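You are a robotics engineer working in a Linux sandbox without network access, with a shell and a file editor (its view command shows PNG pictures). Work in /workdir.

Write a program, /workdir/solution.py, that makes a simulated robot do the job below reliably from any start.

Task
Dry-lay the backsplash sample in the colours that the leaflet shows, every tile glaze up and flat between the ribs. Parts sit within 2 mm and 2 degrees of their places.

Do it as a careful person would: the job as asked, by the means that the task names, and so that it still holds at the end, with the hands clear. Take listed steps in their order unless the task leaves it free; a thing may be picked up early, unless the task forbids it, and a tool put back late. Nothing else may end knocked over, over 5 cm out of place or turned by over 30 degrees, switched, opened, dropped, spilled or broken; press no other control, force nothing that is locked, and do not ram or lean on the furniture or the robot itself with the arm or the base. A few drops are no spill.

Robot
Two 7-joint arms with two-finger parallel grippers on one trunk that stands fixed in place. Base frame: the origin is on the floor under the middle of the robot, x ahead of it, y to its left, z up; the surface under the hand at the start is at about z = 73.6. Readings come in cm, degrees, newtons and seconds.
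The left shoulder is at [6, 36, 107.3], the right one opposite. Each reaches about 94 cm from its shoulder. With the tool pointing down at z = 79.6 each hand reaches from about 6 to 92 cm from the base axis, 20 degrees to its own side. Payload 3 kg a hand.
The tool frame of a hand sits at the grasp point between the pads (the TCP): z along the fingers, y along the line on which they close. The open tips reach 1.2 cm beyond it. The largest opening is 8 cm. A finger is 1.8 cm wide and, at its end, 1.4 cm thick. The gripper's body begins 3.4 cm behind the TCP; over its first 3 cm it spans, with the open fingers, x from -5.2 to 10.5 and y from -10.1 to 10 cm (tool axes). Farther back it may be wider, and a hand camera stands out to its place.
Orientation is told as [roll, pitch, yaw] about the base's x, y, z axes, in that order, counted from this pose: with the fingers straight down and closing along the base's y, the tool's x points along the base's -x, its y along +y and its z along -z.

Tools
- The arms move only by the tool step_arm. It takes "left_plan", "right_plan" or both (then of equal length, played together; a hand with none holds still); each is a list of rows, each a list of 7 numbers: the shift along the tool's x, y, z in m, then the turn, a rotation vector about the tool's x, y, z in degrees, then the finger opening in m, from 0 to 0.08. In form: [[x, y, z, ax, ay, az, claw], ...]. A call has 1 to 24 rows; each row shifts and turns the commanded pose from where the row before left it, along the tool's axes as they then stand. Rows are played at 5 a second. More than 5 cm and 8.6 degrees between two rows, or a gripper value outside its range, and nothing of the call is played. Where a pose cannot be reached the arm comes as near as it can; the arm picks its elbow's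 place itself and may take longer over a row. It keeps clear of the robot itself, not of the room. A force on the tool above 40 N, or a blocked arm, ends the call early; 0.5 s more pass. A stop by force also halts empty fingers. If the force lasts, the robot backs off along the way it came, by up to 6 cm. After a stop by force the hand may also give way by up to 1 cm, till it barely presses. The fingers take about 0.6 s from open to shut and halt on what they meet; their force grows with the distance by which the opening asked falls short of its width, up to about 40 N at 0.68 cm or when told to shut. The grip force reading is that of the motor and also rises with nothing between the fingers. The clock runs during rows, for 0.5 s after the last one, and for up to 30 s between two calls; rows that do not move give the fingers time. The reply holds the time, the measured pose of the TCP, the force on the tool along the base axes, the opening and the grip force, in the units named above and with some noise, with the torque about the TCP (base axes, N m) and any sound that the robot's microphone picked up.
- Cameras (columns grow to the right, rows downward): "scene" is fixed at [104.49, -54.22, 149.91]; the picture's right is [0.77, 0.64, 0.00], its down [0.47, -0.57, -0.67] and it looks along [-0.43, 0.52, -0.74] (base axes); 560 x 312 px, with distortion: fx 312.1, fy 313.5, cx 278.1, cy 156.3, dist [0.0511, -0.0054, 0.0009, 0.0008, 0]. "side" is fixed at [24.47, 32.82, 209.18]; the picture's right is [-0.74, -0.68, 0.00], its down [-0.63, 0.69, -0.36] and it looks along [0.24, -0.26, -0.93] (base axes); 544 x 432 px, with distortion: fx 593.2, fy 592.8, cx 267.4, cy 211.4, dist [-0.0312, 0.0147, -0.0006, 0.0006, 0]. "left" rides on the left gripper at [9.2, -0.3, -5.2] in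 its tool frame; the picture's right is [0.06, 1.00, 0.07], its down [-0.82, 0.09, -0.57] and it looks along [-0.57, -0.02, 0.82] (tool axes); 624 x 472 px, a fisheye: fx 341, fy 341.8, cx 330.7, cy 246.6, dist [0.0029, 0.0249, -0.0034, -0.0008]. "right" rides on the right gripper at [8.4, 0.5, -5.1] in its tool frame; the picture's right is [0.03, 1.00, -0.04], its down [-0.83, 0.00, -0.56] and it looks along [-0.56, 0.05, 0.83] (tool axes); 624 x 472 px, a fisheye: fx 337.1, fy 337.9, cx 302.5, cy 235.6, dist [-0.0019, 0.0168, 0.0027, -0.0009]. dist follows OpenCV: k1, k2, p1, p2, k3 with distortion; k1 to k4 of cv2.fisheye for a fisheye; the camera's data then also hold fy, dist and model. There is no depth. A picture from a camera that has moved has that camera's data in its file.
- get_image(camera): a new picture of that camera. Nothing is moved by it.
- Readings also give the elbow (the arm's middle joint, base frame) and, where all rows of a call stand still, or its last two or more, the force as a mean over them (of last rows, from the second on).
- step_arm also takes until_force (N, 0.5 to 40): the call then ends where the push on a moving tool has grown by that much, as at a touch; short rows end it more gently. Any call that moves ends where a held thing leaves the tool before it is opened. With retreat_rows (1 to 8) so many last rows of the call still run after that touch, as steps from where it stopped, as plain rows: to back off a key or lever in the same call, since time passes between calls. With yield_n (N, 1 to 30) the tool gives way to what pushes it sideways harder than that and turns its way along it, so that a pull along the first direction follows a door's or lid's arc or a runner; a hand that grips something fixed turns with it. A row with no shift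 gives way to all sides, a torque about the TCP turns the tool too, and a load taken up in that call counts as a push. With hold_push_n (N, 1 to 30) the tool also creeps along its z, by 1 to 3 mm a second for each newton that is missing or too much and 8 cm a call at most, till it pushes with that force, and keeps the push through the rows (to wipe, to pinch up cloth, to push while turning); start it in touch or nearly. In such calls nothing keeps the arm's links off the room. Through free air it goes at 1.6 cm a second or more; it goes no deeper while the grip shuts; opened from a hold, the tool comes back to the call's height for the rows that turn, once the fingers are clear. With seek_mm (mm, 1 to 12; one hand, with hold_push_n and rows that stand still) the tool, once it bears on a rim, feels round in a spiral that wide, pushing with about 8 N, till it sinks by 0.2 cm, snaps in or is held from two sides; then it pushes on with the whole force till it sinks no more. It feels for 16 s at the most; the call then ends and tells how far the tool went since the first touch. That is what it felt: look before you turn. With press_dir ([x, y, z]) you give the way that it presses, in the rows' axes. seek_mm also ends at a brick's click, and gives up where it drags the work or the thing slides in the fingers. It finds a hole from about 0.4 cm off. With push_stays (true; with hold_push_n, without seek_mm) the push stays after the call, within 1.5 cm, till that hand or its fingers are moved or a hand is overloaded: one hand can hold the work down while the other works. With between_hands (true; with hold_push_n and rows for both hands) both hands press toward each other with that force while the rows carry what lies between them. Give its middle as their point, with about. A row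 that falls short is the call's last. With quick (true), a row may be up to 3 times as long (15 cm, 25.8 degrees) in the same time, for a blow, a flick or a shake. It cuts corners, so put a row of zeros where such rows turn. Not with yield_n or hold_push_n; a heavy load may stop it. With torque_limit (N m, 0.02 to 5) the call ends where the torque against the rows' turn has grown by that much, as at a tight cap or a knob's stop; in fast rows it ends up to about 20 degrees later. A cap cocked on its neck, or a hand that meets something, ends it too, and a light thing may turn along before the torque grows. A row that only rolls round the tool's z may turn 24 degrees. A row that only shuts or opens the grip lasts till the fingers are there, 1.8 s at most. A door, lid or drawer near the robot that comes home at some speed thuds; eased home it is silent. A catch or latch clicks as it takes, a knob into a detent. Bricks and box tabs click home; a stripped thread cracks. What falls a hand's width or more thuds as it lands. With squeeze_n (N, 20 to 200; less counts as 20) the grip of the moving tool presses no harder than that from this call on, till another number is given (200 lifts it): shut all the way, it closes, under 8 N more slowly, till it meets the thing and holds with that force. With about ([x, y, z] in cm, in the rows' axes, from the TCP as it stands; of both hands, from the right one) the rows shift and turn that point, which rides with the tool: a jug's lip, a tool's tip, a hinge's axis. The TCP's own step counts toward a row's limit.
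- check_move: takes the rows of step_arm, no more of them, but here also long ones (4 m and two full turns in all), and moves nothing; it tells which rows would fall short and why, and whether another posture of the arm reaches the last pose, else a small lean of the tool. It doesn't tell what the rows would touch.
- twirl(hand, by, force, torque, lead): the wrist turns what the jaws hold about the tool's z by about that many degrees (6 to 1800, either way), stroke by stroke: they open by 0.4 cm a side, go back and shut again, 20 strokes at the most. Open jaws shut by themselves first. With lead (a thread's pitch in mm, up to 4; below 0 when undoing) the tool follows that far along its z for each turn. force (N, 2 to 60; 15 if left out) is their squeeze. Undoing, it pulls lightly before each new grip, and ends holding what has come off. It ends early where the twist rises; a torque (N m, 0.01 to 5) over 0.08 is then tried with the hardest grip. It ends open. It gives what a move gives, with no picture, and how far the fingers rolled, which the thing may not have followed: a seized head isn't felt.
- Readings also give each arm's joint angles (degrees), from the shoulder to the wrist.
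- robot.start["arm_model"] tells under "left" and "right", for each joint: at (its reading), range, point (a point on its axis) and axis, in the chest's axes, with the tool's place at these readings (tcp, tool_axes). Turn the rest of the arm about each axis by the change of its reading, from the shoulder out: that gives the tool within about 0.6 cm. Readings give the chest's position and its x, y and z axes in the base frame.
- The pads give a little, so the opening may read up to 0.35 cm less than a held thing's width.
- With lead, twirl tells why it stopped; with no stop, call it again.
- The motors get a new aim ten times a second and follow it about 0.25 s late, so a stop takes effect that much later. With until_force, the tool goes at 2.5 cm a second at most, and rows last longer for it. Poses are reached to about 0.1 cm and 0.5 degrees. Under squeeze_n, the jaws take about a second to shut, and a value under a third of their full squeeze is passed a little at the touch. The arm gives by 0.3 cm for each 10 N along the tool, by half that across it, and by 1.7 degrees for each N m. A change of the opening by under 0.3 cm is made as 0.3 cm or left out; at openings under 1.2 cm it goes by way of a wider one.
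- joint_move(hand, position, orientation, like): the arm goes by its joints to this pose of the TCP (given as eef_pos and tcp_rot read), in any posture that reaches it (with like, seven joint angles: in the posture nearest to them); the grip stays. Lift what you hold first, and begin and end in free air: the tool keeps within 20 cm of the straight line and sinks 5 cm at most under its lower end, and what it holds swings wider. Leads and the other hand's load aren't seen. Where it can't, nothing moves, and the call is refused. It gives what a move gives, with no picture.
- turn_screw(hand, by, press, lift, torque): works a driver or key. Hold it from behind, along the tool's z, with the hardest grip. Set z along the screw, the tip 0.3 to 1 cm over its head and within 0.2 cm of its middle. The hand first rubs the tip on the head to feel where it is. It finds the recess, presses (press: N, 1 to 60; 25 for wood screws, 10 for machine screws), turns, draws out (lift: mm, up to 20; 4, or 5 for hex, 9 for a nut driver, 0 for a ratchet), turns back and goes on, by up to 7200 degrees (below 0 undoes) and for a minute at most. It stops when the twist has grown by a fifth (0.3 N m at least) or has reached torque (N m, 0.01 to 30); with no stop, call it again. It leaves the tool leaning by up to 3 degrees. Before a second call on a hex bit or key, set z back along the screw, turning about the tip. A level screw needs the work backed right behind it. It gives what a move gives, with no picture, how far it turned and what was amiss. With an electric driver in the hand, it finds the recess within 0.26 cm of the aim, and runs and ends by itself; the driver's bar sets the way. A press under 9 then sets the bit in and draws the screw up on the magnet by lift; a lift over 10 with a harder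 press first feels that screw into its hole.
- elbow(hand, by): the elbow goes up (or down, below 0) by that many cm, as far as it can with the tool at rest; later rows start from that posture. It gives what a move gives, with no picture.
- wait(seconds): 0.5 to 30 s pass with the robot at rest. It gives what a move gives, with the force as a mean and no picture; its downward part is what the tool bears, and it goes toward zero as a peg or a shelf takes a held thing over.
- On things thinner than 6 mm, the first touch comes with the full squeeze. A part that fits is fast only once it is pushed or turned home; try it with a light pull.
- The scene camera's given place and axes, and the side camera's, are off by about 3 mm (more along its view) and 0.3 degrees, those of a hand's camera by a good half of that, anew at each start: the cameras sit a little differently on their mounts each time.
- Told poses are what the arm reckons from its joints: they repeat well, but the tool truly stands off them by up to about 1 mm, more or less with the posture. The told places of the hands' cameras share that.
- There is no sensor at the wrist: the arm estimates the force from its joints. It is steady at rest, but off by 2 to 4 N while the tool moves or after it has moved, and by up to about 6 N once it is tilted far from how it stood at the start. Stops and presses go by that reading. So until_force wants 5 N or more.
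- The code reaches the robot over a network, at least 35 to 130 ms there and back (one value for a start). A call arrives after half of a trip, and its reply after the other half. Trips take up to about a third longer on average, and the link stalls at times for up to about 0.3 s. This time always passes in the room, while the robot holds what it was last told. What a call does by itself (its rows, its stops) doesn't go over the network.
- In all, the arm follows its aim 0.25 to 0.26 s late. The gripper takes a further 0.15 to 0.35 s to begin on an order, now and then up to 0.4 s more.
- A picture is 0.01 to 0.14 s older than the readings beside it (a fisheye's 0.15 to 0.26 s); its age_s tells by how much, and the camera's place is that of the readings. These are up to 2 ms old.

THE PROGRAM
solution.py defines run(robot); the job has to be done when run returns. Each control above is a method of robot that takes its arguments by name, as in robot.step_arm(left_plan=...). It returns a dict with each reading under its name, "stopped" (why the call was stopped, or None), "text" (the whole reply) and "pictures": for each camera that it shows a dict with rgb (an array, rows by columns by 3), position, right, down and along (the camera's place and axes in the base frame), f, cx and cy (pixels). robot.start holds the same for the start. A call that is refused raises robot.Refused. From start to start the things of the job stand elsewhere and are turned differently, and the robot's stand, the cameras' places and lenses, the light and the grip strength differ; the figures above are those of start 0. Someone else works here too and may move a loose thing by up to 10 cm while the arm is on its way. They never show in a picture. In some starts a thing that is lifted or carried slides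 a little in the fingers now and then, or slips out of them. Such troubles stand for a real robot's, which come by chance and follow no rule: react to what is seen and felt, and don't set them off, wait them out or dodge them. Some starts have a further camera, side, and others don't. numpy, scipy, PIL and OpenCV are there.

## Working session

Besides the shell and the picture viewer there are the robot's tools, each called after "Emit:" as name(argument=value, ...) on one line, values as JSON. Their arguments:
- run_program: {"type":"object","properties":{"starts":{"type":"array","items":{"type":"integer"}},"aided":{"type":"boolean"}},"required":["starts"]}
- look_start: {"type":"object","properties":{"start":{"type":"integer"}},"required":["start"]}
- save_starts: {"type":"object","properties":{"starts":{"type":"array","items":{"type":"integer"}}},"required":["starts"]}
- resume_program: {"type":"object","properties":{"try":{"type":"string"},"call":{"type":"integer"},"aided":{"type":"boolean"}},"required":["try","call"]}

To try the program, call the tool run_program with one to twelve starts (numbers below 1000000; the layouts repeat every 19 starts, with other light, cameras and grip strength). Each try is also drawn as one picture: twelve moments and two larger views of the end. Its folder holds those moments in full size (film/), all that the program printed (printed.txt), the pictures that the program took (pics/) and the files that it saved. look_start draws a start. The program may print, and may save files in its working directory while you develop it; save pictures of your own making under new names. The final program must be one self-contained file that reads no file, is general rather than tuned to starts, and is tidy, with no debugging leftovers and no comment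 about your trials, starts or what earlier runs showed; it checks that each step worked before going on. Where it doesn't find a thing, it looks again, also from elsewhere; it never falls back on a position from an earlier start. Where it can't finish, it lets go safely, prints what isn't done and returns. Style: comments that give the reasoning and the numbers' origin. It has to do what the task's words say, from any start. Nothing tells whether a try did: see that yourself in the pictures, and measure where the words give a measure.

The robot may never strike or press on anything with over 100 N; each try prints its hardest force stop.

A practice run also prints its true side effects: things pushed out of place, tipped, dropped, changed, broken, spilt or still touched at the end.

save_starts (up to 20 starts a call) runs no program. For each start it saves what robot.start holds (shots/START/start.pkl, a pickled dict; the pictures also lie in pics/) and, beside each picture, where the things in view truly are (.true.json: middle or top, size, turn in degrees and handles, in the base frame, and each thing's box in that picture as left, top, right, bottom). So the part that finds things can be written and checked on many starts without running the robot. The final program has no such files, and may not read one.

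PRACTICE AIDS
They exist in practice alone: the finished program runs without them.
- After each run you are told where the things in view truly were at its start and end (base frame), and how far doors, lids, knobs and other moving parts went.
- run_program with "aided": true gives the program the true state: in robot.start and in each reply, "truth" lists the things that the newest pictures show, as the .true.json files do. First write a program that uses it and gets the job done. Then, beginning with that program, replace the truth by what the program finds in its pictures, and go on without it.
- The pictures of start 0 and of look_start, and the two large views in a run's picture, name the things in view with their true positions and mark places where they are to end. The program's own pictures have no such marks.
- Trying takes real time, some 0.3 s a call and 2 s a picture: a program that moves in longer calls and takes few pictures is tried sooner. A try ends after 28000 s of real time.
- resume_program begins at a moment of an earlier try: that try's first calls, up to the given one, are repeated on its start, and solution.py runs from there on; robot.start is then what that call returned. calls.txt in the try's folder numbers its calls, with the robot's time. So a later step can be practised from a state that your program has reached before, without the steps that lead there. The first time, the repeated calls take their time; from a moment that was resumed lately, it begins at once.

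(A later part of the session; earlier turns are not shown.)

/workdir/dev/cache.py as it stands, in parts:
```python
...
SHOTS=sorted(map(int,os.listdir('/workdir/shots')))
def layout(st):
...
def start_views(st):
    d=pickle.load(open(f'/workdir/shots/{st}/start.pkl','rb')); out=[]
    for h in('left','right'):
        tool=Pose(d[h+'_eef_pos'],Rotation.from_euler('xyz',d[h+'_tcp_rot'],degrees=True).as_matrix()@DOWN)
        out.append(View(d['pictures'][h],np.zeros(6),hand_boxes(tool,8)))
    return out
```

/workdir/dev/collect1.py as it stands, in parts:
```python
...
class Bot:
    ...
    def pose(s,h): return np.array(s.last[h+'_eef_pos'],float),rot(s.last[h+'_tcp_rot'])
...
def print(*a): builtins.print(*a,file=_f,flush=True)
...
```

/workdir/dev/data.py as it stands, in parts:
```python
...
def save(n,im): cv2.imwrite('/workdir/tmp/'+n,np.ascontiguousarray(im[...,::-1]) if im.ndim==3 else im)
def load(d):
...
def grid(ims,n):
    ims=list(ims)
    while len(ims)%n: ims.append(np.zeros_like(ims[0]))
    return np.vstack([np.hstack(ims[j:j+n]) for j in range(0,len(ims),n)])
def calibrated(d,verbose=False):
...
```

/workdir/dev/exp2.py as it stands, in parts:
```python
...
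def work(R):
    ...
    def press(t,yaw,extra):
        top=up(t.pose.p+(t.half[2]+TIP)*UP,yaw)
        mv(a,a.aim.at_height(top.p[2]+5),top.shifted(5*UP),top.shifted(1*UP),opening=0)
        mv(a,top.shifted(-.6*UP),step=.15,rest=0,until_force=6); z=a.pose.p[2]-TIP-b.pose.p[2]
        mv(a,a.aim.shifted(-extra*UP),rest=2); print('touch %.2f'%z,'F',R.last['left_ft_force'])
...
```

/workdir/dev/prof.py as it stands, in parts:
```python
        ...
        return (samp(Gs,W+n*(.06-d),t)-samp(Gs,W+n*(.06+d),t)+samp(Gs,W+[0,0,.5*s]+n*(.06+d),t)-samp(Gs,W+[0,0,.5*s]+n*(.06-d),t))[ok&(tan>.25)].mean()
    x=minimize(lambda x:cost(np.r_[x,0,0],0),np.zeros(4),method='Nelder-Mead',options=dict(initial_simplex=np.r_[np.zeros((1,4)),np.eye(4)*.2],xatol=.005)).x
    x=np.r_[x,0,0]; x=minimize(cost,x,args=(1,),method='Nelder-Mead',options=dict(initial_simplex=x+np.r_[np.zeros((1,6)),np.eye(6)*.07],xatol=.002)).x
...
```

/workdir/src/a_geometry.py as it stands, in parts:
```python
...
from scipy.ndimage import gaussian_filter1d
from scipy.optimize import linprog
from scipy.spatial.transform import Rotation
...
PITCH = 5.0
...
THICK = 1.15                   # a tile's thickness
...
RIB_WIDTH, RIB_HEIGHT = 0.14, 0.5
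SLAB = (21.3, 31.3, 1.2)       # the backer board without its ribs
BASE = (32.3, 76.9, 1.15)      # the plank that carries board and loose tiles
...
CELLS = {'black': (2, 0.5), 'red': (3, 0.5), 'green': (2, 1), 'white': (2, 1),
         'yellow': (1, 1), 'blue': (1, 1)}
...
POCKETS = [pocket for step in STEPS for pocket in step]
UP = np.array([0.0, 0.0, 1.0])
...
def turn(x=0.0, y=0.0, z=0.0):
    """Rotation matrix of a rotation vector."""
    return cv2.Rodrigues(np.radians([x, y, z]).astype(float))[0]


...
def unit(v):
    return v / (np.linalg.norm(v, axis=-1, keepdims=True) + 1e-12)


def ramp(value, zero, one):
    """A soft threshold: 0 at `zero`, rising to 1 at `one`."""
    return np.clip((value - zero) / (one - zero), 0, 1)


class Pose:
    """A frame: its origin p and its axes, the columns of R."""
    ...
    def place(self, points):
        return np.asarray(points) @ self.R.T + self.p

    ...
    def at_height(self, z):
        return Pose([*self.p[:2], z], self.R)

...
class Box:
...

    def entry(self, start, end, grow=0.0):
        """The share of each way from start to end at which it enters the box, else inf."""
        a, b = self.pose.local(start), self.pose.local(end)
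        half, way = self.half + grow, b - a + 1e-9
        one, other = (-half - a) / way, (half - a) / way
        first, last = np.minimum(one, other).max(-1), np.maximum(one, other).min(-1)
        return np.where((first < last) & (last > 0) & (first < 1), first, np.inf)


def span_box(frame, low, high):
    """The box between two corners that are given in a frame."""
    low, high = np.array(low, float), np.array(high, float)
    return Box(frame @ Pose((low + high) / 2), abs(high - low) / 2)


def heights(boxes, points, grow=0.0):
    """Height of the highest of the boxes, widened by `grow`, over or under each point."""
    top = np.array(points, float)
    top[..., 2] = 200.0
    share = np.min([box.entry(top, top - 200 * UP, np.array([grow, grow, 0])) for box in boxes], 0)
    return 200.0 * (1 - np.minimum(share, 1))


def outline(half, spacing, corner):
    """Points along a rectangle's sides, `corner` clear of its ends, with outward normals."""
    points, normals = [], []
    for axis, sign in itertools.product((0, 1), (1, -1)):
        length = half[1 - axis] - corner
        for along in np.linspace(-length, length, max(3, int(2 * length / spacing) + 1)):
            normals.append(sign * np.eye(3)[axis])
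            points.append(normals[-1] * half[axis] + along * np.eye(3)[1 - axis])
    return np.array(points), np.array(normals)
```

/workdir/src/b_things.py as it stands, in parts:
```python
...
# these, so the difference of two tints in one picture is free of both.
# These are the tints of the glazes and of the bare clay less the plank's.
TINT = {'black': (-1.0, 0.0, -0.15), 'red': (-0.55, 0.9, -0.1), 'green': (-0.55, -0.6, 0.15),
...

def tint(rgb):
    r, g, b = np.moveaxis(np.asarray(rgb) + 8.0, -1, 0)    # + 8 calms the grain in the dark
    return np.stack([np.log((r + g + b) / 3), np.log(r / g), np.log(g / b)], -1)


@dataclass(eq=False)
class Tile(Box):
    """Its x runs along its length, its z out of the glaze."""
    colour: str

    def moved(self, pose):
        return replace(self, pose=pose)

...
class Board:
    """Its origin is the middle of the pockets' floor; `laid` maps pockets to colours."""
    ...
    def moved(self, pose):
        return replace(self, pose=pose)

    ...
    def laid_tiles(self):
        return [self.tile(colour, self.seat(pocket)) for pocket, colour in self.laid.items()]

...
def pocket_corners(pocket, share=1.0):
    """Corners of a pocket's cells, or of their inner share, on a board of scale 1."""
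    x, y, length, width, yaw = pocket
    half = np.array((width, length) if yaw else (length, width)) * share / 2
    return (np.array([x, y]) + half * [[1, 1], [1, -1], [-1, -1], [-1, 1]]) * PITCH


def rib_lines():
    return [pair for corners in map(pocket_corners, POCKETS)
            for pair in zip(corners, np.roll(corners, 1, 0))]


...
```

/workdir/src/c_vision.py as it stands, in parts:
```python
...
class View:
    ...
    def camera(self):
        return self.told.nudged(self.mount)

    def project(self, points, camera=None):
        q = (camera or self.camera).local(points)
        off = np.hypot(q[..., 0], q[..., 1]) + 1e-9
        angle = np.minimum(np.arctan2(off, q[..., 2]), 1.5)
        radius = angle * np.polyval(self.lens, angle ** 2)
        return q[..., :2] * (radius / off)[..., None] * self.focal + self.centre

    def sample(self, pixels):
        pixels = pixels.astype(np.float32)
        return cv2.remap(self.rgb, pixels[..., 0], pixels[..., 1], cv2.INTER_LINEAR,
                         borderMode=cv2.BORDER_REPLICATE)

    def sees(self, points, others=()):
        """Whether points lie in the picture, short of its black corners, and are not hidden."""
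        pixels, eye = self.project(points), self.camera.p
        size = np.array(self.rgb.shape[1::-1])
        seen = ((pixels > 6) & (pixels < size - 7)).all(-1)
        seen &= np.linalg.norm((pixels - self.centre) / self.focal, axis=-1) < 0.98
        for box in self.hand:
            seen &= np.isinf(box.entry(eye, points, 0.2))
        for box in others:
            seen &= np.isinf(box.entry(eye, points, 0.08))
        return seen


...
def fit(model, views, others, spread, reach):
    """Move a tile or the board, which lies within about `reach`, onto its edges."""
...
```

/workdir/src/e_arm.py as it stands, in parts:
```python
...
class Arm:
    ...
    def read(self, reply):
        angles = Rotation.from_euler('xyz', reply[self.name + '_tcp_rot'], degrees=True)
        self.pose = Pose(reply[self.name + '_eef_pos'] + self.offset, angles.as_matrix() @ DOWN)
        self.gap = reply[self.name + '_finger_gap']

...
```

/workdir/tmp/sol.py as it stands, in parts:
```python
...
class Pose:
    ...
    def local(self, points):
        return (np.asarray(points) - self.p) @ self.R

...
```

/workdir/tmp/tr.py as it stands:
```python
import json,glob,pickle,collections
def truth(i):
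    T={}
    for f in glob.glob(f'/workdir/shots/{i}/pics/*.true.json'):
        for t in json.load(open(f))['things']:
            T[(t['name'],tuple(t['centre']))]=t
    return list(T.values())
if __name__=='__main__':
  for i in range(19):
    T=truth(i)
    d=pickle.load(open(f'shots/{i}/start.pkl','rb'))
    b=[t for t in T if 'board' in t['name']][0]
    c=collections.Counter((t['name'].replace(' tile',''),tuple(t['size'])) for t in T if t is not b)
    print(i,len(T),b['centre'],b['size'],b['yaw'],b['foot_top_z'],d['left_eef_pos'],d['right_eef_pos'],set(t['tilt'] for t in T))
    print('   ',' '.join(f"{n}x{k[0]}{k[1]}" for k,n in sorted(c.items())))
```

```bash
cd /workdir && head -8 runs/007_start0/printed.txt; paste -d' ' - - < <(grep -v get_image runs/007_start0/detail.txt) | sed 's/stopped in row/STOP/; s/(left hand): the force on the tool changed by as much as was asked; the//; s/until_force/uf/' | cut -c1-190 | awk 'NR<=14 || (NR>=48 && NR<=64) || NR>=86'
```

```text
white [57.2 30.2 75.3] -5.0
touch -0.02 F [-0.5, 1.5, 3.7]
drag 0.1 (-1.5, 0, 0) [1.9, 0.7, 4.8] None
   white [55.8, 30.3, 75.3] 175.0 0 [([63.1, -0.2, 75.6], -89.0)]
touch -0.05 F [-3.8, 1.7, 8.4]
drag 0.25 (1.5, 0, 0) [-1.9, 1.3, 6.7] None
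   white [57.2, 30.2, 75.3] 175.0 0 [([63.1, -0.2, 75.6], -89.0)]
touch -0.06 F [-2.0, 1.7, 10.8]
    1 2.0 r 7 {} [41.99, -45.95, 99.98] [0.0, -0.1, 0.0] F [0.4, 0.5, -1.2] g 8.01  err [0.08 0.5  0.16] [ 0.  -0.1  0. ]
    2 3.7 l 5 {} [57.94, 9.97, 104.03] [0.0, 0.0, 0.0] F [1.2, 1.7, 1.2] g 8.01  err [ 0.6 -0.3 -0.3] [0. 0. 0.]
    4 7.4 l 15 {} [57.21, 30.22, 78.1] [-0.1, 0.0, -5.0] F [-0.7, 1.2, 1.2] g 0.0  err [-0.05  0.22  0.2 ] [ 0.1 -0.  -0. ]
    5 10.0 l 11 {'uf': 6} [57.23, 30.2, 77.2] [-0.1, 0.0, -5.0] F [0.4, 1.0, 0.8] g 0.0 STOP 10   err [0. 0. 0.] [0. 0. 0.]
    6 11.3 l 3 {} [57.23, 30.19, 77.19] [-0.1, -0.1, -5.0] F [-0.5, 1.5, 3.7] g 0.0  err [-0.01 -0.1  -0.9 ] [-0.  -0.1  0. ]
    7 13.3 l 7 {} [55.77, 30.3, 77.17] [-0.1, -0.1, -5.0] F [1.9, 0.7, 4.8] g 0.0  err [-0.37 -0.28 -0.7 ] [-0.  -0.1  0. ]
    8 14.4 l 2 {} [55.59, 30.27, 78.03] [-0.1, 0.0, -5.0] F [-0.2, 0.8, 0.7] g 0.0  err [ 1.4  -0.75  0.7 ] [0. 0. 0.]
    9 15.8 l 4 {} [55.65, 30.28, 83.0] [0.2, 0.0, -5.0] F [0.3, 0.3, 0.6] g 7.96  err [ 0.81 -0.58  0.  ] [-0.3 -0.   0. ]
    11 17.6 l 5 {} [55.78, 30.27, 78.05] [0.2, 0.1, -5.0] F [1.1, 1.9, 1.1] g 0.0  err [ 0.21 -0.35  0.7 ] [-0.2  0.1  0. ]
    12 19.9 l 11 {'uf': 6} [55.8, 30.31, 77.17] [0.2, 0.1, -5.0] F [-1.3, 1.2, 0.5] g 0.0 STOP 8  c err [0. 0. 0.] [0. 0. 0.]
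    13 21.1 l 3 {} [55.81, 30.31, 77.15] [0.1, 0.0, -5.0] F [-3.8, 1.7, 8.4] g 0.0  err [-0.1   0.01 -2.3 ] [ 0.1 -0.1 -0. ]
    14 23.2 l 7 {} [57.33, 30.13, 77.2] [0.1, 0.0, -5.0] F [-1.9, 1.3, 6.7] g 0.0  err [-0.4  -0.46 -2.83] [ 0.1 -0.1 -0. ]
    15 24.3 l 2 {} [57.18, 30.18, 77.86] [0.2, 0.1, -5.0] F [1.3, 0.6, 0.1] g 0.0  err [ 1.15 -0.07  0.58] [0. 0. 0.]
    16 25.7 l 4 {} [57.19, 30.22, 82.99] [-0.1, 0.0, -5.0] F [0.6, 0.7, -0.4] g 7.96  err [1.08 0.32 0.08] [ 0.3 -0.1 -0. ]
    54 87.4 l 4 {} [65.69, 12.76, 82.97] [0.3, 0.2, 1.1] F [0.9, 0.5, 0.9] g 7.98  err [ 0.28 -0.26  0.25] [-0.31  0.19 -0.1 ]
    56 89.2 l 5 {} [65.78, 12.77, 79.64] [0.3, 0.2, 1.0] F [1.1, 1.8, 0.4] g 0.0  err [ 0.17  0.73 -0.25] [-0.31  0.18  0.  ]
    57 91.8 l 11 {'uf': 6} [65.79, 12.75, 78.72] [0.2, 0.2, 1.0] F [0.2, 0.0, 0.6] g 0.0 STOP 10   err [0. 0. 0.] [0. 0. 0.]
    58 93.0 l 3 {} [65.81, 12.74, 78.71] [0.2, 0.0, 1.1] F [-0.5, 2.3, 6.3] g 0.0  err [-0.2 -0.1 -2.4] [ 0.  -0.2 -0.1]
    59 94.3 l 3 {} [65.81, 12.76, 78.71] [0.1, 0.0, 0.9] F [-0.2, -2.2, 5.4] g 0.0  err [-0.2 -1.9 -2.4] [ 0.1 -0.2  0.1]
    60 95.7 l 4 {} [65.97, 12.74, 78.73] [0.2, 0.1, 1.0] F [-2.3, 2.0, 6.8] g 0.0  err [ 0.2  -0.13 -2.61] [-0.  -0.1 -0. ]
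    61 97.2 l 4 {} [65.88, 12.66, 78.73] [0.2, -0.1, 1.2] F [0.7, 2.9, 6.0] g 0.0  err [-0.88  1.08 -2.61] [ 0.  -0.3 -0.2]
    62 98.6 l 4 {} [65.69, 12.66, 78.7] [0.1, -0.1, 1.1] F [2.7, 0.8, 6.7] g 0.0  err [-0.99 -0.88 -2.3 ] [ 0.1 -0.3 -0.1]
    63 99.8 l 3 {} [65.79, 12.66, 78.73] [0.1, 0.1, 1.0] F [-0.9, 0.8, 6.3] g 0.0  err [ 0.02 -0.9  -2.6 ] [ 0.1 -0.1 -0. ]
    64 100.9 l 2 {} [65.72, 12.71, 79.45] [0.3, 0.2, 1.0] F [1.0, 2.8, 1.4] g 0.0  err [ 0.73 -0.36  0.2 ] [-0.1  0.  -0. ]
    65 102.2 l 3 {} [65.73, 12.71, 82.97] [0.2, 0.1, 1.0] F [0.1, 1.6, 0.2] g 7.96  err [ 0.66 -0.34  0.3 ] [-0.  -0.1 -0. ]
    67 104.0 l 5 {} [65.75, 12.71, 79.65] [0.2, 0.0, 1.0] F [1.2, 0.5, 0.6] g 0.0  err [ 0.48  0.08 -0.3 ] [-0.2  0.  -0. ]
    68 106.5 l 11 {'uf': 6} [65.79, 12.67, 78.72] [0.2, 0.1, 1.0] F [0.0, 0.7, 1.2] g 0.0 STOP 10   err [0. 0. 0.] [0. 0. 0.]
    69 107.8 l 3 {} [65.8, 12.66, 78.73] [0.2, 0.1, 1.0] F [0.2, 0.6, 1.8] g 0.0  err [-0.1 -0.1 -0.1] [0. 0. 0.]
    70 109.0 l 3 {} [65.75, 12.68, 83.71] [0.2, 0.1, 1.0] F [0.6, 1.2, 1.5] g 0.0  err [0.39 0.08 0.1 ] [0. 0. 0.]
    71 111.0 l 7 {} [70.14, 28.93, 77.51] [-0.2, 0.0, 18.0] F [-0.3, 1.3, 0.4] g 5.2  err [0.46 0.43 1.07] [ 0.22  0.03 -0.  ]
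    72 112.2 l 2 {'uf': 9} [70.14, 28.91, 76.76] [-0.2, 0.0, 18.0] F [1.0, 1.9, 1.7] g 5.2  err [0.52 0.24 0.57] [ 0.22  0.03 -0.  ]
    96 151.0 l 1 {} [78.66, 30.36, 76.6] [12.0, -0.2, -88.8] F [-1.8, 0.9, 4.7] g 2.26  err [-0.36  0.31 -1.1 ] [-0.   -0.13 -0.23]
    97 153.1 l 7 {} [78.63, 30.42, 80.92] [11.9, -0.2, -88.8] F [-0.4, 1.4, -1.8] g 2.26  err [ 0.23 -0.39  0.78] [ 0.1  -0.13 -0.23]
    99 158.7 l 24 {} [44.8, 13.49, 76.46] [0.0, 0.0, -89.2] F [-0.4, 0.9, -0.5] g 2.26      100 159.7 l 2 {} [44.82, 13.5, 76.49] [0.0, 0.0, -89.3] F [-0.2, 0.9, -0.2] g 2.26 
err [ 0.22 -0.41 -0.25] [-0.    0.02  0.31]     102 162.3 l 11 {'uf': 6} [44.87, 13.51, 75.6] [0.0, -0.1, -89.3] F [0.5, 1.4, 1.4] g 2.26 STOP 9  c
err [0. 0. 0.] [0. 0. 0.]     103 163.3 l 1 {} [44.88, 13.51, 75.6] [0.0, -0.1, -89.3] F [0.8, 1.5, 0.4] g 3.28 
err [-0.   0.1  0. ] [0. 0. 0.]     104 164.8 l 4 {} [44.9, 13.44, 82.98] [-0.2, 0.2, -89.1] F [0.9, 1.7, 0.1] g 7.98 
err [-0.73  0.29  0.2 ] [ 0.2  0.3 -0.2]     106 168.2 l 13 {} [78.01, 14.48, 78.23] [20.0, -0.1, -94.8] F [0.4, 1.2, -1.9] g 3.25 
err [ 1.8  -0.41  0.83] [ 0.01 -0.02 -0.22]     107 169.8 l 2 {'uf': 9} [78.39, 14.49, 77.35] [19.2, -0.1, -94.8] F [0.1, 2.3, -1.1] g 3.25 STOP 1  c
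err [0. 0. 0.] [0. 0. 0.]     108 171.0 l 1 {} [78.4, 14.41, 77.39] [19.4, 0.2, -94.8] F [1.2, 0.7, 2.4] g 0.0 
err [-0.79  0.29 -0.32] [-0.2   0.28  0.1 ]     109 172.8 l 6 {} [78.29, 14.38, 80.96] [19.7, 0.2, -94.8] F [-0.1, 0.2, -0.6] g 0.0 
err [-1.14 -0.98  0.11] [-0.5   0.28  0.1 ]     111 178.4 l 24 {} [45.13, -0.61, 76.0] [0.5, 0.2, -88.8] F [1.3, 1.2, 0.4] g 0.0 
    112 179.3 l 1 {} [45.13, -0.6, 76.02] [0.5, 0.2, -88.8] F [1.1, 1.3, 0.3] g 0.0  err [-0.84  0.3   4.36] [-0.5   0.16 -0.17]
    114 182.0 l 10 {'uf': 6} [45.09, -0.63, 74.8] [0.5, 0.2, -88.8] F [0.2, 1.0, 1.3] g 0.0 STOP 10   err [0. 0. 0.] [0. 0. 0.]
    115 183.4 l 1 {} [45.1, -0.63, 74.82] [0.5, 0.2, -88.8] F [0.5, 1.1, 1.6] g 3.3  err [-0.   0.1 -0.2] [0. 0. 0.]
    116 185.1 l 5 {} [45.02, -0.63, 83.0] [0.6, 0.1, -88.8] F [1.2, 0.6, 0.2] g 8.01  err [ 0.   -0.68 -0.  ] [-0.1 -0.1 -0. ]
    118 188.3 l 12 {} [76.18, 3.48, 78.52] [12.9, -19.5, -87.3] F [0.1, 2.0, 1.8] g 3.28  err [-0.76  0.53 -1.4 ] [-0.12  0.05  0.02]
    119 189.6 l 2 {'uf': 9} [76.37, 3.27, 78.04] [12.8, -19.5, -87.4] F [3.3, 0.7, 2.7] g 3.28 STOP 1  c err [0. 0. 0.] [0. 0. 0.]
    120 190.8 l 1 {} [76.3, 3.26, 77.97] [12.8, -19.5, -87.4] F [1.3, 0.8, 1.4] g 0.0  err [ 0.17 -0.84  0.51] [0. 0. 0.]
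    121 192.5 l 5 {} [76.25, 3.34, 80.99] [12.9, -19.5, -87.4] F [2.0, 1.4, -0.4] g 0.0  err [ 0.76 -1.12 -0.42] [-0.1  0.   0. ]
    123 198.1 l 24 {} [38.91, 7.28, 76.31] [0.5, -20.2, -89.2] F [1.9, 1.6, 0.7] g 0.0      124 198.9 l 1 {} [38.91, 7.29, 76.32] [0.5, -20.2, -89.2] F [2.0, 1.4, 0.6] g 0.0 
err [ 0.51 -0.54  1.55] [-0.39 -0.16  0.21]     126 201.9 l 10 {'uf': 6} [38.85, 7.32, 75.01] [0.4, -20.2, -89.1] F [1.5, 0.5, 1.3] g 0.0 STOP 10  
err [0. 0. 0.] [0. 0. 0.]     127 203.2 l 1 {} [38.86, 7.31, 75.03] [0.4, -20.2, -89.2] F [1.8, 0.2, 0.7] g 3.3 
err [-0.16  0.1  -0.15] [ 0.03 -0.    0.09]     128 204.6 l 4 {} [38.94, 7.28, 83.0] [0.1, -20.4, -88.8] F [2.3, 1.1, 1.4] g 7.98 
err [-0.38  0.92  0.17] [ 0.2  -0.2  -0.28] 
```

```bash
cd /workdir && cat > tmp/v1.py <<'E'
import sys; sys.path.insert(0,'/workdir/dev')
from data import *
ims=[]
for st in (1,3,10,14,15,17):
    V,B=calibrated(f'006_start{st}')
    if st in(1,15,17): ims+=[v.rgb.astype(np.uint8)[::-1,::-1] for v in V if v.tag in('leaf',)]
    q=[q for v in V for q in v.truth if 'leaf' in q['name']]
    if q: print(st,B['left'].pose.local(q[0]['centre']),round(B['left'].pose.yaw,1),round(B['left'].scale,3),{k:v for k,v in q[0].items() if k!='box'})
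    keep=[v for v in V if v.tag in('first','survey','leaf','cal')]
    pickle.dump((keep,B),open(f'/workdir/tmp/look{st}.pkl','wb'))
save('a.png',grid(ims[::2]+ims[1::2],3))
E
python tmp/v1.py
```

```text
1 [34.22 -0.16 11.67] 2.7 0.995 {'name': 'leaflet', 'centre': [97.7, 0.7, 88.1], 'size': [44.0, 20.2, 27.8], 'yaw': -88.0, 'tilt': 0, 'foot_top_z': [74.2, 102.0]}
3 [32.86  3.53 10.18] 4.2 0.96 {'name': 'leaflet', 'centre': [92.4, 20.0, 85.5], 'size': [39.3, 18.0, 24.8], 'yaw': -87.0, 'tilt': 0, 'foot_top_z': [73.1, 97.9]}
10 [33.56  2.9   9.96] -1.3 1.006 {'name': 'leaflet', 'centre': [95.4, 7.1, 86.6], 'size': [39.2, 18.0, 24.7], 'yaw': -88.0, 'tilt': 0, 'foot_top_z': [74.3, 99.0]}
14 [32.65  1.79 10.88] -5.5 1.019 {'name': 'leaflet', 'centre': [99.3, -14.2, 86.9], 'size': [41.8, 19.2, 26.4], 'yaw': -94.0, 'tilt': 0, 'foot_top_z': [73.7, 100.1]}
15 [32.66  2.45 11.65] 1.4 0.972 {'name': 'leaflet', 'centre': [101.0, 0.3, 88.3], 'size': [44.4, 20.4, 28.0], 'yaw': -86.0, 'tilt': 0, 'foot_top_z': [74.3, 102.4]}
17 [32.71  0.91 11.24] -2.9 0.999 {'name': 'leaflet', 'centre': [95.7, 3.9, 87.5], 'size': [43.2, 19.8, 27.3], 'yaw': -93.0, 'tilt': 0, 'foot_top_z': [73.9, 101.2]}
```

View /workdir/tmp/a.png

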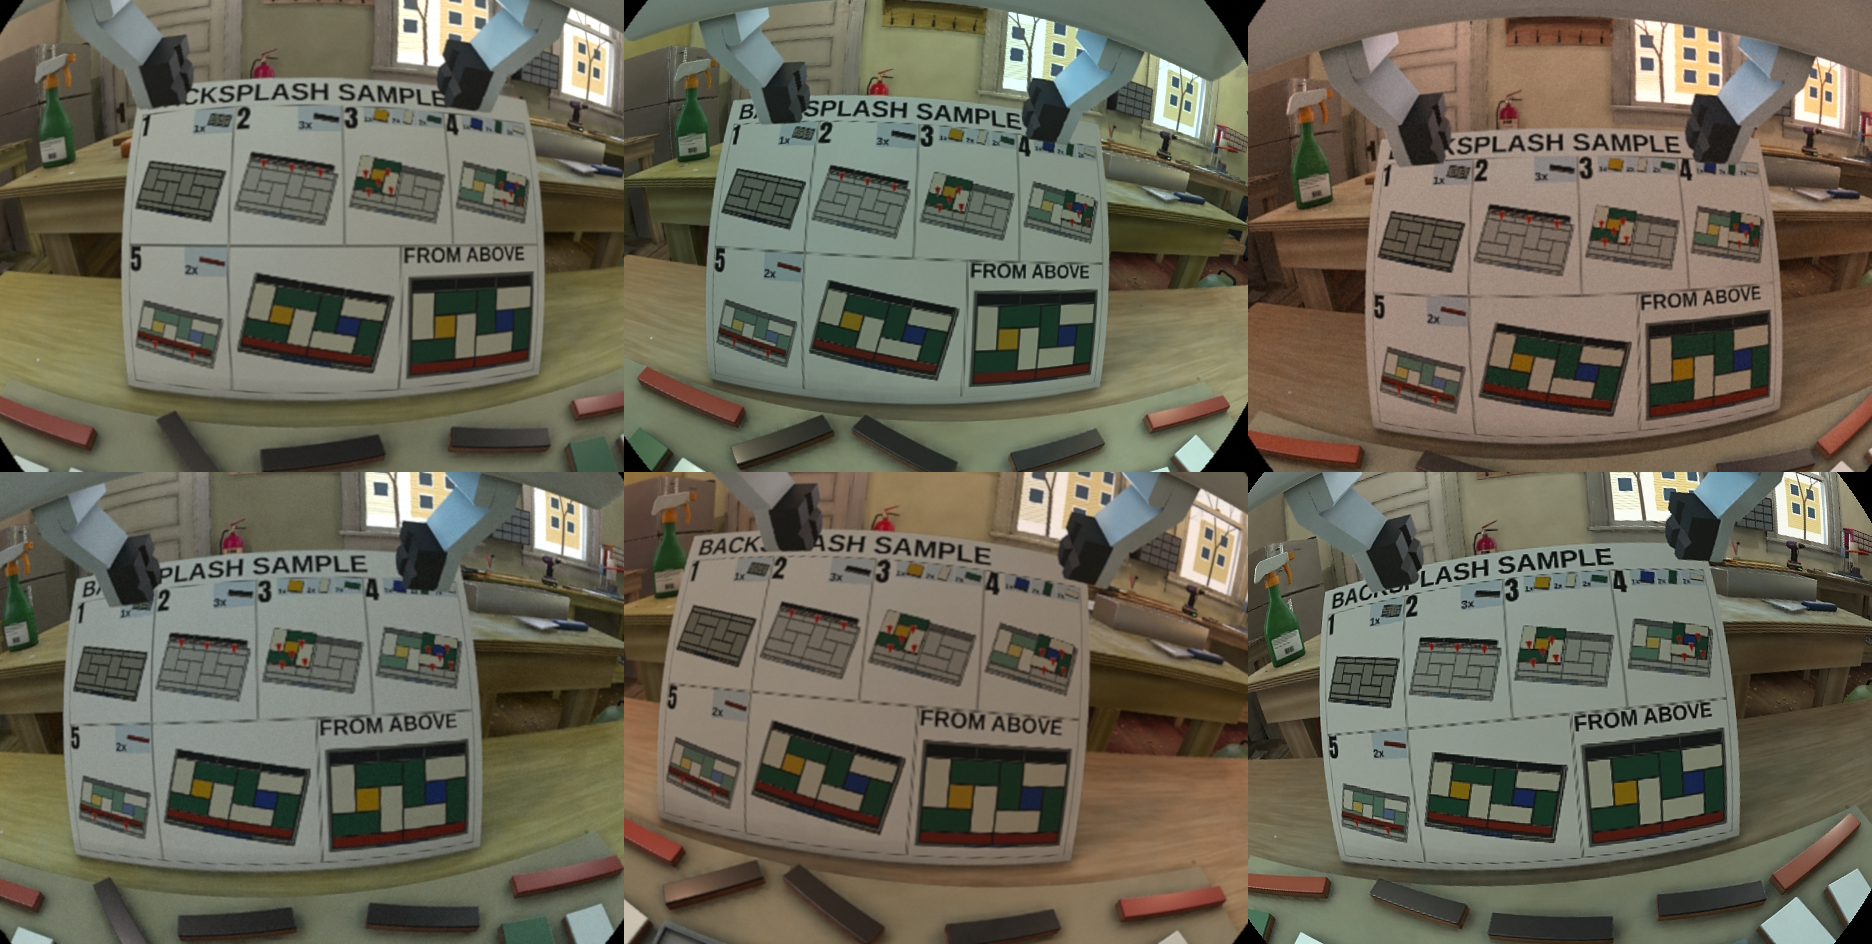

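```bash
cd /workdir && python - <<'E'
import re
s=open('src/b_things.py').read()
a=s.index("# These are the tints"); b=s.index("def tint(rgb)")
s=s[:a]+'''# These are the tints of the glazes, the bare clay and the board less the plank's.
TINT = {'black': (-1.05, 0.0, -0.13), 'white': (0.48, -0.07, -0.15), 'red': (-0.5, 0.85, -0.02),
        'green': (-0.52, -0.62, 0.09), 'yellow': (0.05, 0.13, 0.92), 'blue': (-0.38, -0.38, -0.8),
        'clay': (-0.6, 0.4, 0.15), 'board': (0.0, -0.14, -0.19)}


'''+s[b:]
s=s.replace('''

@dataclass(eq=False)
class Tile(Box):''','''

def likeness(tints, colour):
    """How much like this glaze, from 0 to 1.  Gloss only pales a glaze, so its hue decides."""
    light, chroma = tints[..., 0], tints[..., 1:] - TINT['white'][1:]
    strength = np.linalg.norm(chroma, axis=-1)
    if colour == 'white':
        return ramp(light, 0.12, 0.3) * ramp(strength, 0.22, 0.12)
    if colour == 'black':
        return ramp(light, -0.2, -0.5) * ramp(strength, 0.36, 0.24)
    pure = np.subtract(TINT[colour], TINT['white'])[1:]
    return ramp(strength / np.linalg.norm(pure), 0.25, 0.5) * ramp(unit(chroma) @ unit(pure), 0.85, 0.95)


@dataclass(eq=False)
class Tile(Box):''')
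open('src/b_things.py','w').write(s)
s=open('src/a_geometry.py').read()
s=s.replace("import linprog","import linprog, minimize")
s=s.replace('''def outline(half''','''def lattice(low, high, cell):
    """A grid of points in the plane z = 0; x grows with the rows and y with the columns."""
    xs, ys = (np.linspace(a, b, round((b - a) / cell) + 1) for a, b in zip(low, high))
    return np.stack(np.meshgrid(xs, ys, 0.0, indexing='ij'), -1)[:, :, 0]


def outline(half''')
open('src/a_geometry.py','w').write(s)
s=open('src/c_vision.py').read()
s=s.replace('''        for box in others:
            seen &= np.isinf(box.entry(eye, points, 0.08))
        return seen
''','''        short = points + 0.2 * unit(eye - points)      # what a point lies on doesn't hide it
        for box in others:
            seen &= np.isinf(box.entry(eye, short, 0.08))
        return seen

    def tints(self, grid):
        return tint(self.sample(self.project(grid)))
''')
open('src/c_vision.py','w').write(s)
E
cat > src/d_finding.py <<'E'
# -------------------------------------------------------- finding the board
def detail(image, fine, coarse):
    """What is left of an image between two blurs, which are given in cells."""
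    image = image.astype(np.float32)
    return cv2.GaussianBlur(image, (0, 0), fine) - cv2.GaussianBlur(image, (0, 0), coarse)


def peak(scores):
    index = np.unravel_index(scores.argmax(), scores.shape)
    return scores[index], index


def sight_board(view, height):
    """The board as it would lie with its floor at this height, or None if it doesn't show.

    The ribs make thin dark lines; their pattern is matched at every place,
    turn and size in the picture as seen from above.
    """
    cell, half = 0.4, 56
    grid = lattice((-30, -60), (60, 60), cell) + [*view.camera.p[:2], height + RIB_HEIGHT / 2]
    lines = np.clip(-detail(view.tints(grid)[..., 0], 0.7, 2), -0.06, 0.06) * view.sees(grid)

    def match(yaw, scale):
        pattern = np.zeros((2 * half + 1,) * 2, np.uint8)
        ends = np.array(rib_lines()) @ turn(z=yaw)[:2, :2].T * scale / cell + half
        cv2.polylines(pattern, np.int32(ends[..., ::-1] * 16), False, 255, 1, cv2.LINE_AA, 4)
        scores = cv2.matchTemplate(lines, detail(pattern, 0.7, 2), cv2.TM_CCORR_NORMED)
        return (*peak(scores), yaw, scale)

    _, _, yaw, scale = max(match(a, s) for a in range(-42, 43, 3) for s in np.arange(0.88, 1.13, 0.04))
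    score, (row, column), yaw, scale = max(
        match(yaw + a / 2, scale + s / 100) for a in range(-3, 4) for s in range(-2, 3))
    if score < 0.3:            # the board scores about 0.55, wood grain under 0.2
        return None
    return Board(Pose(grid[row + half, column + half], turn(z=yaw)).at_height(height), scale, {})


def board_at(sightings, height):
    """Each (eye, board) slid along its line of sight to this height: their mean and spread."""
    shares = [(eye[2] - height) / (eye[2] - board.pose.p[2]) for eye, board in sightings]
    slid = np.array([[*(eye + k * (board.pose.p - eye)), board.pose.yaw, k * board.scale]
                     for k, (eye, board) in zip(shares, sightings)])
    *middle, yaw, scale = slid.mean(0)
    return Board(Pose(middle, turn(z=yaw)), scale, {}), np.linalg.norm(slid[:, :2].std(0))


# ------------------------------------------------------ reading the leaflet
def leaflet_plane(views, board):
    """The plane behind the board in which two views show the same print.

    Its x runs up the sheet from the table, its z out of the print.
    """
    grid = lattice((3, -15), (21, 15), 0.15)

    def plane(x):
        ahead, slope, yaw = x
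        return board.pose @ Pose([ahead, 0, -SLAB[2] - BASE[2]], turn(z=yaw) @ turn(y=-slope))

    def unlike(x):
        one, other = (detail(view.tints(plane(x).place(grid))[..., 0], 1.5, 12) for view in views)
        return -np.corrcoef(one.ravel(), other.ravel())[0, 1]

    start = np.array(min(itertools.product(range(18, 42, 2), [65], (-12, 0, 12)), key=unlike), float)
    steps = np.vstack([np.zeros(3), np.diag([1, 4, 4])])
    return plane(minimize(unlike, start, method='Nelder-Mead',
                          options={'initial_simplex': start + steps, 'xatol': 0.03}).x)


def read_panel(view, sheet):
    """Find the drawing "from above" on the sheet: each pocket's colour and the sheet as a box.

    The drawing is the place and size at which every pocket of the board's
    pattern is filled with a colour that its shape comes in.
    """
    cell = 0.1
    grid = lattice((0, -32), (30, 32), cell)
    tints, seen = view.tints(sheet.place(grid)), view.sees(sheet.place(grid))
    paper = np.median(view.tints(sheet.place(lattice((3, -15), (21, 15), 0.5))), (0, 1))
    tints += TINT['white'] - paper
    maps = {colour: np.float32(likeness(tints, colour) * seen) for colour in CELLS}
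    # Printed white is a shade darker than the paper, so bare paper doesn't pass for it.
    maps['white'] = np.float32(ramp(tints[..., 0], -0.1, 0.1) * seen)
    best = (0,)
    for size in np.geomspace(0.25, 0.45, 24):          # of the drawing against the board
        reach = int(3 * PITCH * size / cell) + 1
        fills = []
        for pocket in POCKETS:
            corners = np.round(pocket_corners(pocket, 0.8) * size / cell).astype(int)
            row, column = corners.mean(0).astype(int) + reach
            rows, columns = np.subtract(seen.shape, 2 * reach)
            fills.append({colour: cv2.blur(maps[colour], tuple(np.ptp(corners, axis=0)[::-1]))
                          [row:row + rows, column:column + columns]
                          for colour in CELLS if CELLS[colour] == pocket[2:4]})
        score, at = peak(np.mean([np.max(list(fill.values()), 0) for fill in fills], 0))
        if score > best[0]:
            best = (score, size, grid[at[0] + reach, at[1] + reach],
                    [max((fill[colour][at], colour) for colour in fill) for fill in fills])
    _, size, middle, fills = best
    if min(fills)[0] < 0.5:
        return None
    # The drawing is in the right corner of a sheet that is four times as wide.
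    width = 6 * PITCH * size
    box = span_box(sheet, (0, middle[1] - 0.7 * width, -3), (3 * width, middle[1] + 3.5 * width, 0))
    return {pocket: colour for pocket, (_, colour) in zip(POCKETS, fills)}, box


# -------------------------------------------------------- finding the tiles
# How far a tile may be from a first guess: x, y, z and the turns about them.
FLAT = (0.6, 0.6, 0.04, 0.2, 0.2, 6)
LEANING = (0.6, 0.6, 0.4, 8, 5, 6)


def plank_tint(view, board):
    """The plank's tint in this picture, from the plank itself and from the empty pockets."""
    plank = board.plank
    grid = plank.pose.place(lattice(-plank.half[:2], plank.half[:2], 1.0) + plank.half[2] * UP)
    on_board = (abs(board.pose.local(grid))[..., :2] < np.array(SLAB[:2]) / 2 * board.scale).all(-1)
    tints = view.tints(grid) - on_board[..., None] * np.array(TINT['board'])
    seen = view.sees(grid, board.laid_tiles())
    return np.median(tints[seen] if seen.sum() > 60 else tint(view.rgb).reshape(-1, 3), 0)


def shows_glaze(tile, views, board, others):
    """The share of a tile's top that has its colour, each spot taken where it glints least."""
    grid = tile.pose.place(lattice(0.4 - tile.half[:2], tile.half[:2] - 0.4, 0.6) + tile.half[2] * UP)
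    tints = np.array([view.tints(grid) - plank_tint(view, board) for view in views])
    seen = np.array([view.sees(grid, others) for view in views])
    dullest = np.where(seen, tints[..., 0], np.inf).argmin(0)
    like = likeness(np.take_along_axis(tints, dullest[None, ..., None], 0)[0], tile.colour)
    return like[seen.any(0)].sum() / max(seen.any(0).sum(), like.size / 2)


def resting(tile, solids, margin):
    """The tile let down on the solids: on the plane over them that is lowest under its middle."""
    level = Pose(tile.pose.p, turn(z=tile.pose.yaw))
    points = lattice(margin - tile.half[:2], tile.half[:2] - margin, 0.2).reshape(-1, 3)
    under = heights(solids, level.place(points), 0.04)
    *slope, height = linprog(UP, -(points + UP), -under, bounds=(None, None)).x
    lean = turn(*np.degrees(np.arctan([slope[1], -slope[0]])))
    return tile.moved(level.at_height(height) @ Pose(R=lean) @ Pose(tile.half[2] * UP))


def locate(tile, views, solids):
    """Fit a roughly placed tile as it would rest, and freely if that shows better."""
    solids = [box for box in solids if box.distance(tile.pose.p) < tile.half[0] + 4]
    for margin, reach in ((0.6, 0.8), (0.15, 0.4)):
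        tile = resting(tile, solids, margin)
        found = fit(tile, views, solids, FLAT if tile.pose.tilt < 0.5 else LEANING, reach)
        tile = found.model
    free = fit(tile, views, solids, LEANING, 0.8)
    return free if free.support > found.support + 0.15 else found


def tile_guesses(views, board, colours):
    """Places where a tile-shaped patch has a glaze's colour and its surroundings have not."""
    cell = 0.3
    grid = board.pose.place(lattice((-33, -57), (30, 57), cell))
    grid[..., 2] = heights(board.solids(), grid) + THICK
    tints = np.array([view.tints(grid) - plank_tint(view, board) for view in views])
    seen = np.array([view.sees(grid) for view in views])
    near = lattice((-9, -9), (9, 9), cell)
    guesses = []
    for colour in colours:
        like = likeness(tints, colour)
        for layer, view in zip(like, views):
            # Where a laid tile of this colour shows, there's no telling if another lies on it.
            beyond = grid + 8 * unit(grid - view.camera.p)
            for tile in board.laid_tiles():
                if tile.colour == colour:
                    layer[np.isfinite(tile.entry(view.camera.p, beyond, 0.2))] *= 0.4
        like = np.float32((like * seen).sum(0) / np.maximum(seen.sum(0), 1))
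        half, yaws = board.tile(colour, Pose()).half, np.arange(0, 180, 5)
        scores = []
        for yaw in yaws:
            out = (abs(near @ turn(z=yaw)) - half)[..., :2].max(-1)
            inside, ring = out < 0, (out > 0.1) & (out < 0.9)
            scores.append(cv2.filter2D(like, -1, inside / inside.sum() - ring / ring.sum()))
        scores = np.array(scores)
        for _ in range(7):
            score, (index, row, column) = peak(scores)
            if score < 0.22:
                break
            tile = board.tile(colour, Pose(grid[row, column] - half[2] * UP, board.pose.R @ turn(z=yaws[index])))
            guesses.append((score, tile))
            scores[:, (abs(tile.pose.local(grid)) < 1.4 * half)[..., :2].all(-1)] = 0
    return [tile for _, tile in sorted(guesses, key=lambda guess: -guess[0])]


def find_tiles(views, board, colours):
    """The loose tiles: the guesses that both their edges and their colour bear out."""
    tiles = []
    for guess in tile_guesses(views, board, colours):
        found = locate(guess, views, board.solids(each_rib=True) + tiles)
        tile, others = found.model, board.laid_tiles() + tiles
        if (found.support > 0.55 and found.count > 20
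                and all(other.distance(tile.pose.p) > 0.2 for other in others)
                and shows_glaze(tile, views, board, others) > 0.6):
            tiles.append(tile)
    return tiles


E
python - <<'E'
s=open('/workdir/src/a_geometry.py').read()
s=s.replace('''    def entry(self''','''    def distance(self, points):
        """How far points are outside the box; below 0 inside it."""
        out = abs(self.pose.local(points)) - self.half
        return np.linalg.norm(np.maximum(out, 0), axis=-1) + np.minimum(out.max(-1), 0)

    def entry(self''')
open('/workdir/src/a_geometry.py','w').write(s)
E
cat > dev/t_board.py <<'E'
import sys,time; sys.path.insert(0,'/workdir/dev')
from cache import *
sc=[]; op=S.peak
def pk(s):
    r=op(s); sc.append(r[0]); return r
S.peak=pk
for st in SHOTS[:19]+[-1,-3,-10,-14,-15,-17]:
    t=time.time(); b,_=layout(abs(st)); ss=[]; q=[]
    vs=start_views(st) if st>=0 else pickle.load(open(f'/workdir/tmp/look{-st}.pkl','rb'))[0][:2]
    for v in vs:
        sc.clear(); r=sight_board(v,76); q+=[max(sc),np.median(sc)]
        if r: ss.append((v.camera.p,r))
    if len(ss)<2: print(st,'miss',np.array(q)); continue
    g,sp=min((board_at(ss,z) for z in np.arange(70,82,.1)),key=lambda r:r[1]); g2,_=board_at(ss,b.pose.p[2])
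    print(st,np.array(q),g.pose.p-b.pose.p,'%.2f'%sp,g2.pose.p-b.pose.p,'%.1f %.3f  t%.1f'%(g2.pose.yaw-b.pose.yaw,g2.scale/b.scale,time.time()-t))
E
python dev/t_board.py
```

```text
0 [0.58 0.07 0.49 0.08] [-0.34 -0.39  0.1 ] 0.16 [-0.31 -0.38  0.  ] 0.0 1.000  t0.7
1 [0.5  0.06 0.53 0.08] [-0.09 -0.57 -0.1 ] 0.09 [-0.15 -0.57  0.  ] 0.0 1.006  t0.7
2 [0.46 0.06 0.55 0.08] [-0.24 -0.48  0.1 ] 0.03 [-0.19 -0.48  0.  ] -0.5 1.013  t0.7
3 [0.48 0.07 0.52 0.08] [-0.4  -0.59 -0.  ] 0.16 [-0.4  -0.59  0.  ] 0.0 1.002  t0.7
4 [0.53 0.07 0.46 0.08] [-0.19 -0.4  -0.1 ] 0.05 [-0.23 -0.42  0.  ] 0.2 0.995  t0.7
5 [0.55 0.07 0.47 0.08] [-0.41 -0.45  0.2 ] 0.17 [-0.35 -0.43  0.  ] 0.0 1.005  t0.7
6 [0.51 0.07 0.52 0.08] [ 0.02 -0.16 -0.5 ] 0.04 [-0.21 -0.28  0.  ] 0.5 1.000  t0.7
7 [0.49 0.07 0.52 0.08] [ 0.08 -0.23 -0.  ] 0.08 [ 0.08 -0.23  0.  ] 0.0 1.005  t0.7
8 [0.5  0.07 0.49 0.08] [-0.08 -0.38  0.1 ] 0.08 [-0.03 -0.38  0.  ] 0.2 1.005  t0.7
9 [0.56 0.06 0.53 0.08] [-0.15 -0.41 -0.1 ] 0.04 [-0.21 -0.4   0.  ] 0.5 1.016  t0.7
10 [0.54 0.07 0.53 0.08] [-0.2  -0.57 -0.3 ] 0.18 [-0.32 -0.66  0.  ] 0.0 1.000  t0.8
11 [0.48 0.07 0.53 0.08] [-0.11 -0.21 -0.5 ] 0.05 [-0.43 -0.19  0.  ] 0.0 0.997  t0.7
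12 [0.51 0.07 0.54 0.08] [-0.44 -0.31  0.2 ] 0.18 [-0.35 -0.3   0.  ] -0.5 1.002  t0.7
13 [0.53 0.06 0.55 0.08] [-0.3  -0.44  0.3 ] 0.10 [-0.12 -0.41  0.  ] -0.5 1.005  t0.7
14 [0.47 0.07 0.49 0.08] [-0.37 -0.46  0.2 ] 0.33 [-0.24 -0.53  0.  ] 0.0 1.004  t0.7
15 [0.54 0.06 0.53 0.07] [ 0.38 -0.24 -0.4 ] 0.02 [ 0.19 -0.11  0.  ] 0.2 0.998  t0.7
16 [0.51 0.08 0.47 0.07] [-0.33 -0.25 -0.1 ] 0.26 [-0.39 -0.26  0.  ] -0.5 0.999  t0.7
17 [0.56 0.07 0.54 0.08] [-0.28 -0.15 -0.  ] 0.09 [-0.28 -0.15  0.  ] 0.0 1.010  t0.7
18 [0.5  0.08 0.54 0.08] [-0.51 -0.59 -0.1 ] 0.22 [-0.56 -0.61  0.  ] 0.5 1.000  t0.7
-1 [0.5  0.07 0.52 0.08] [-0.15 -0.01 -0.1 ] 0.23 [-0.19 -0.    0.  ] -0.3 1.008  t0.7
-3 [0.46 0.08 0.46 0.08] [ 0.07 -0.14 -0.2 ] 0.04 [ 0.01 -0.23 -0.  ] -0.3 0.998  t0.7
-10 [0.52 0.07 0.55 0.08] [-0.22 -0.13 -0.2 ] 0.02 [-0.29 -0.16  0.  ] -0.5 1.005  t0.7
-14 [0.53 0.07 0.52 0.08] [ 0.04 -0.12 -0.4 ] 0.00 [-0.17  0.03  0.  ] -0.5 1.000  t0.7
-15 [0.52 0.07 0.52 0.08] [ 0.07 -0.06 -0.3 ] 0.07 [-0.11 -0.04  0.  ] 0.5 1.008  t0.7
-17 [0.51 0.07 0.5  0.08] [ 0.05  0.06 -0.6 ] 0.10 [-0.2  -0.02  0.  ] 0.0 1.009  t0.8
```

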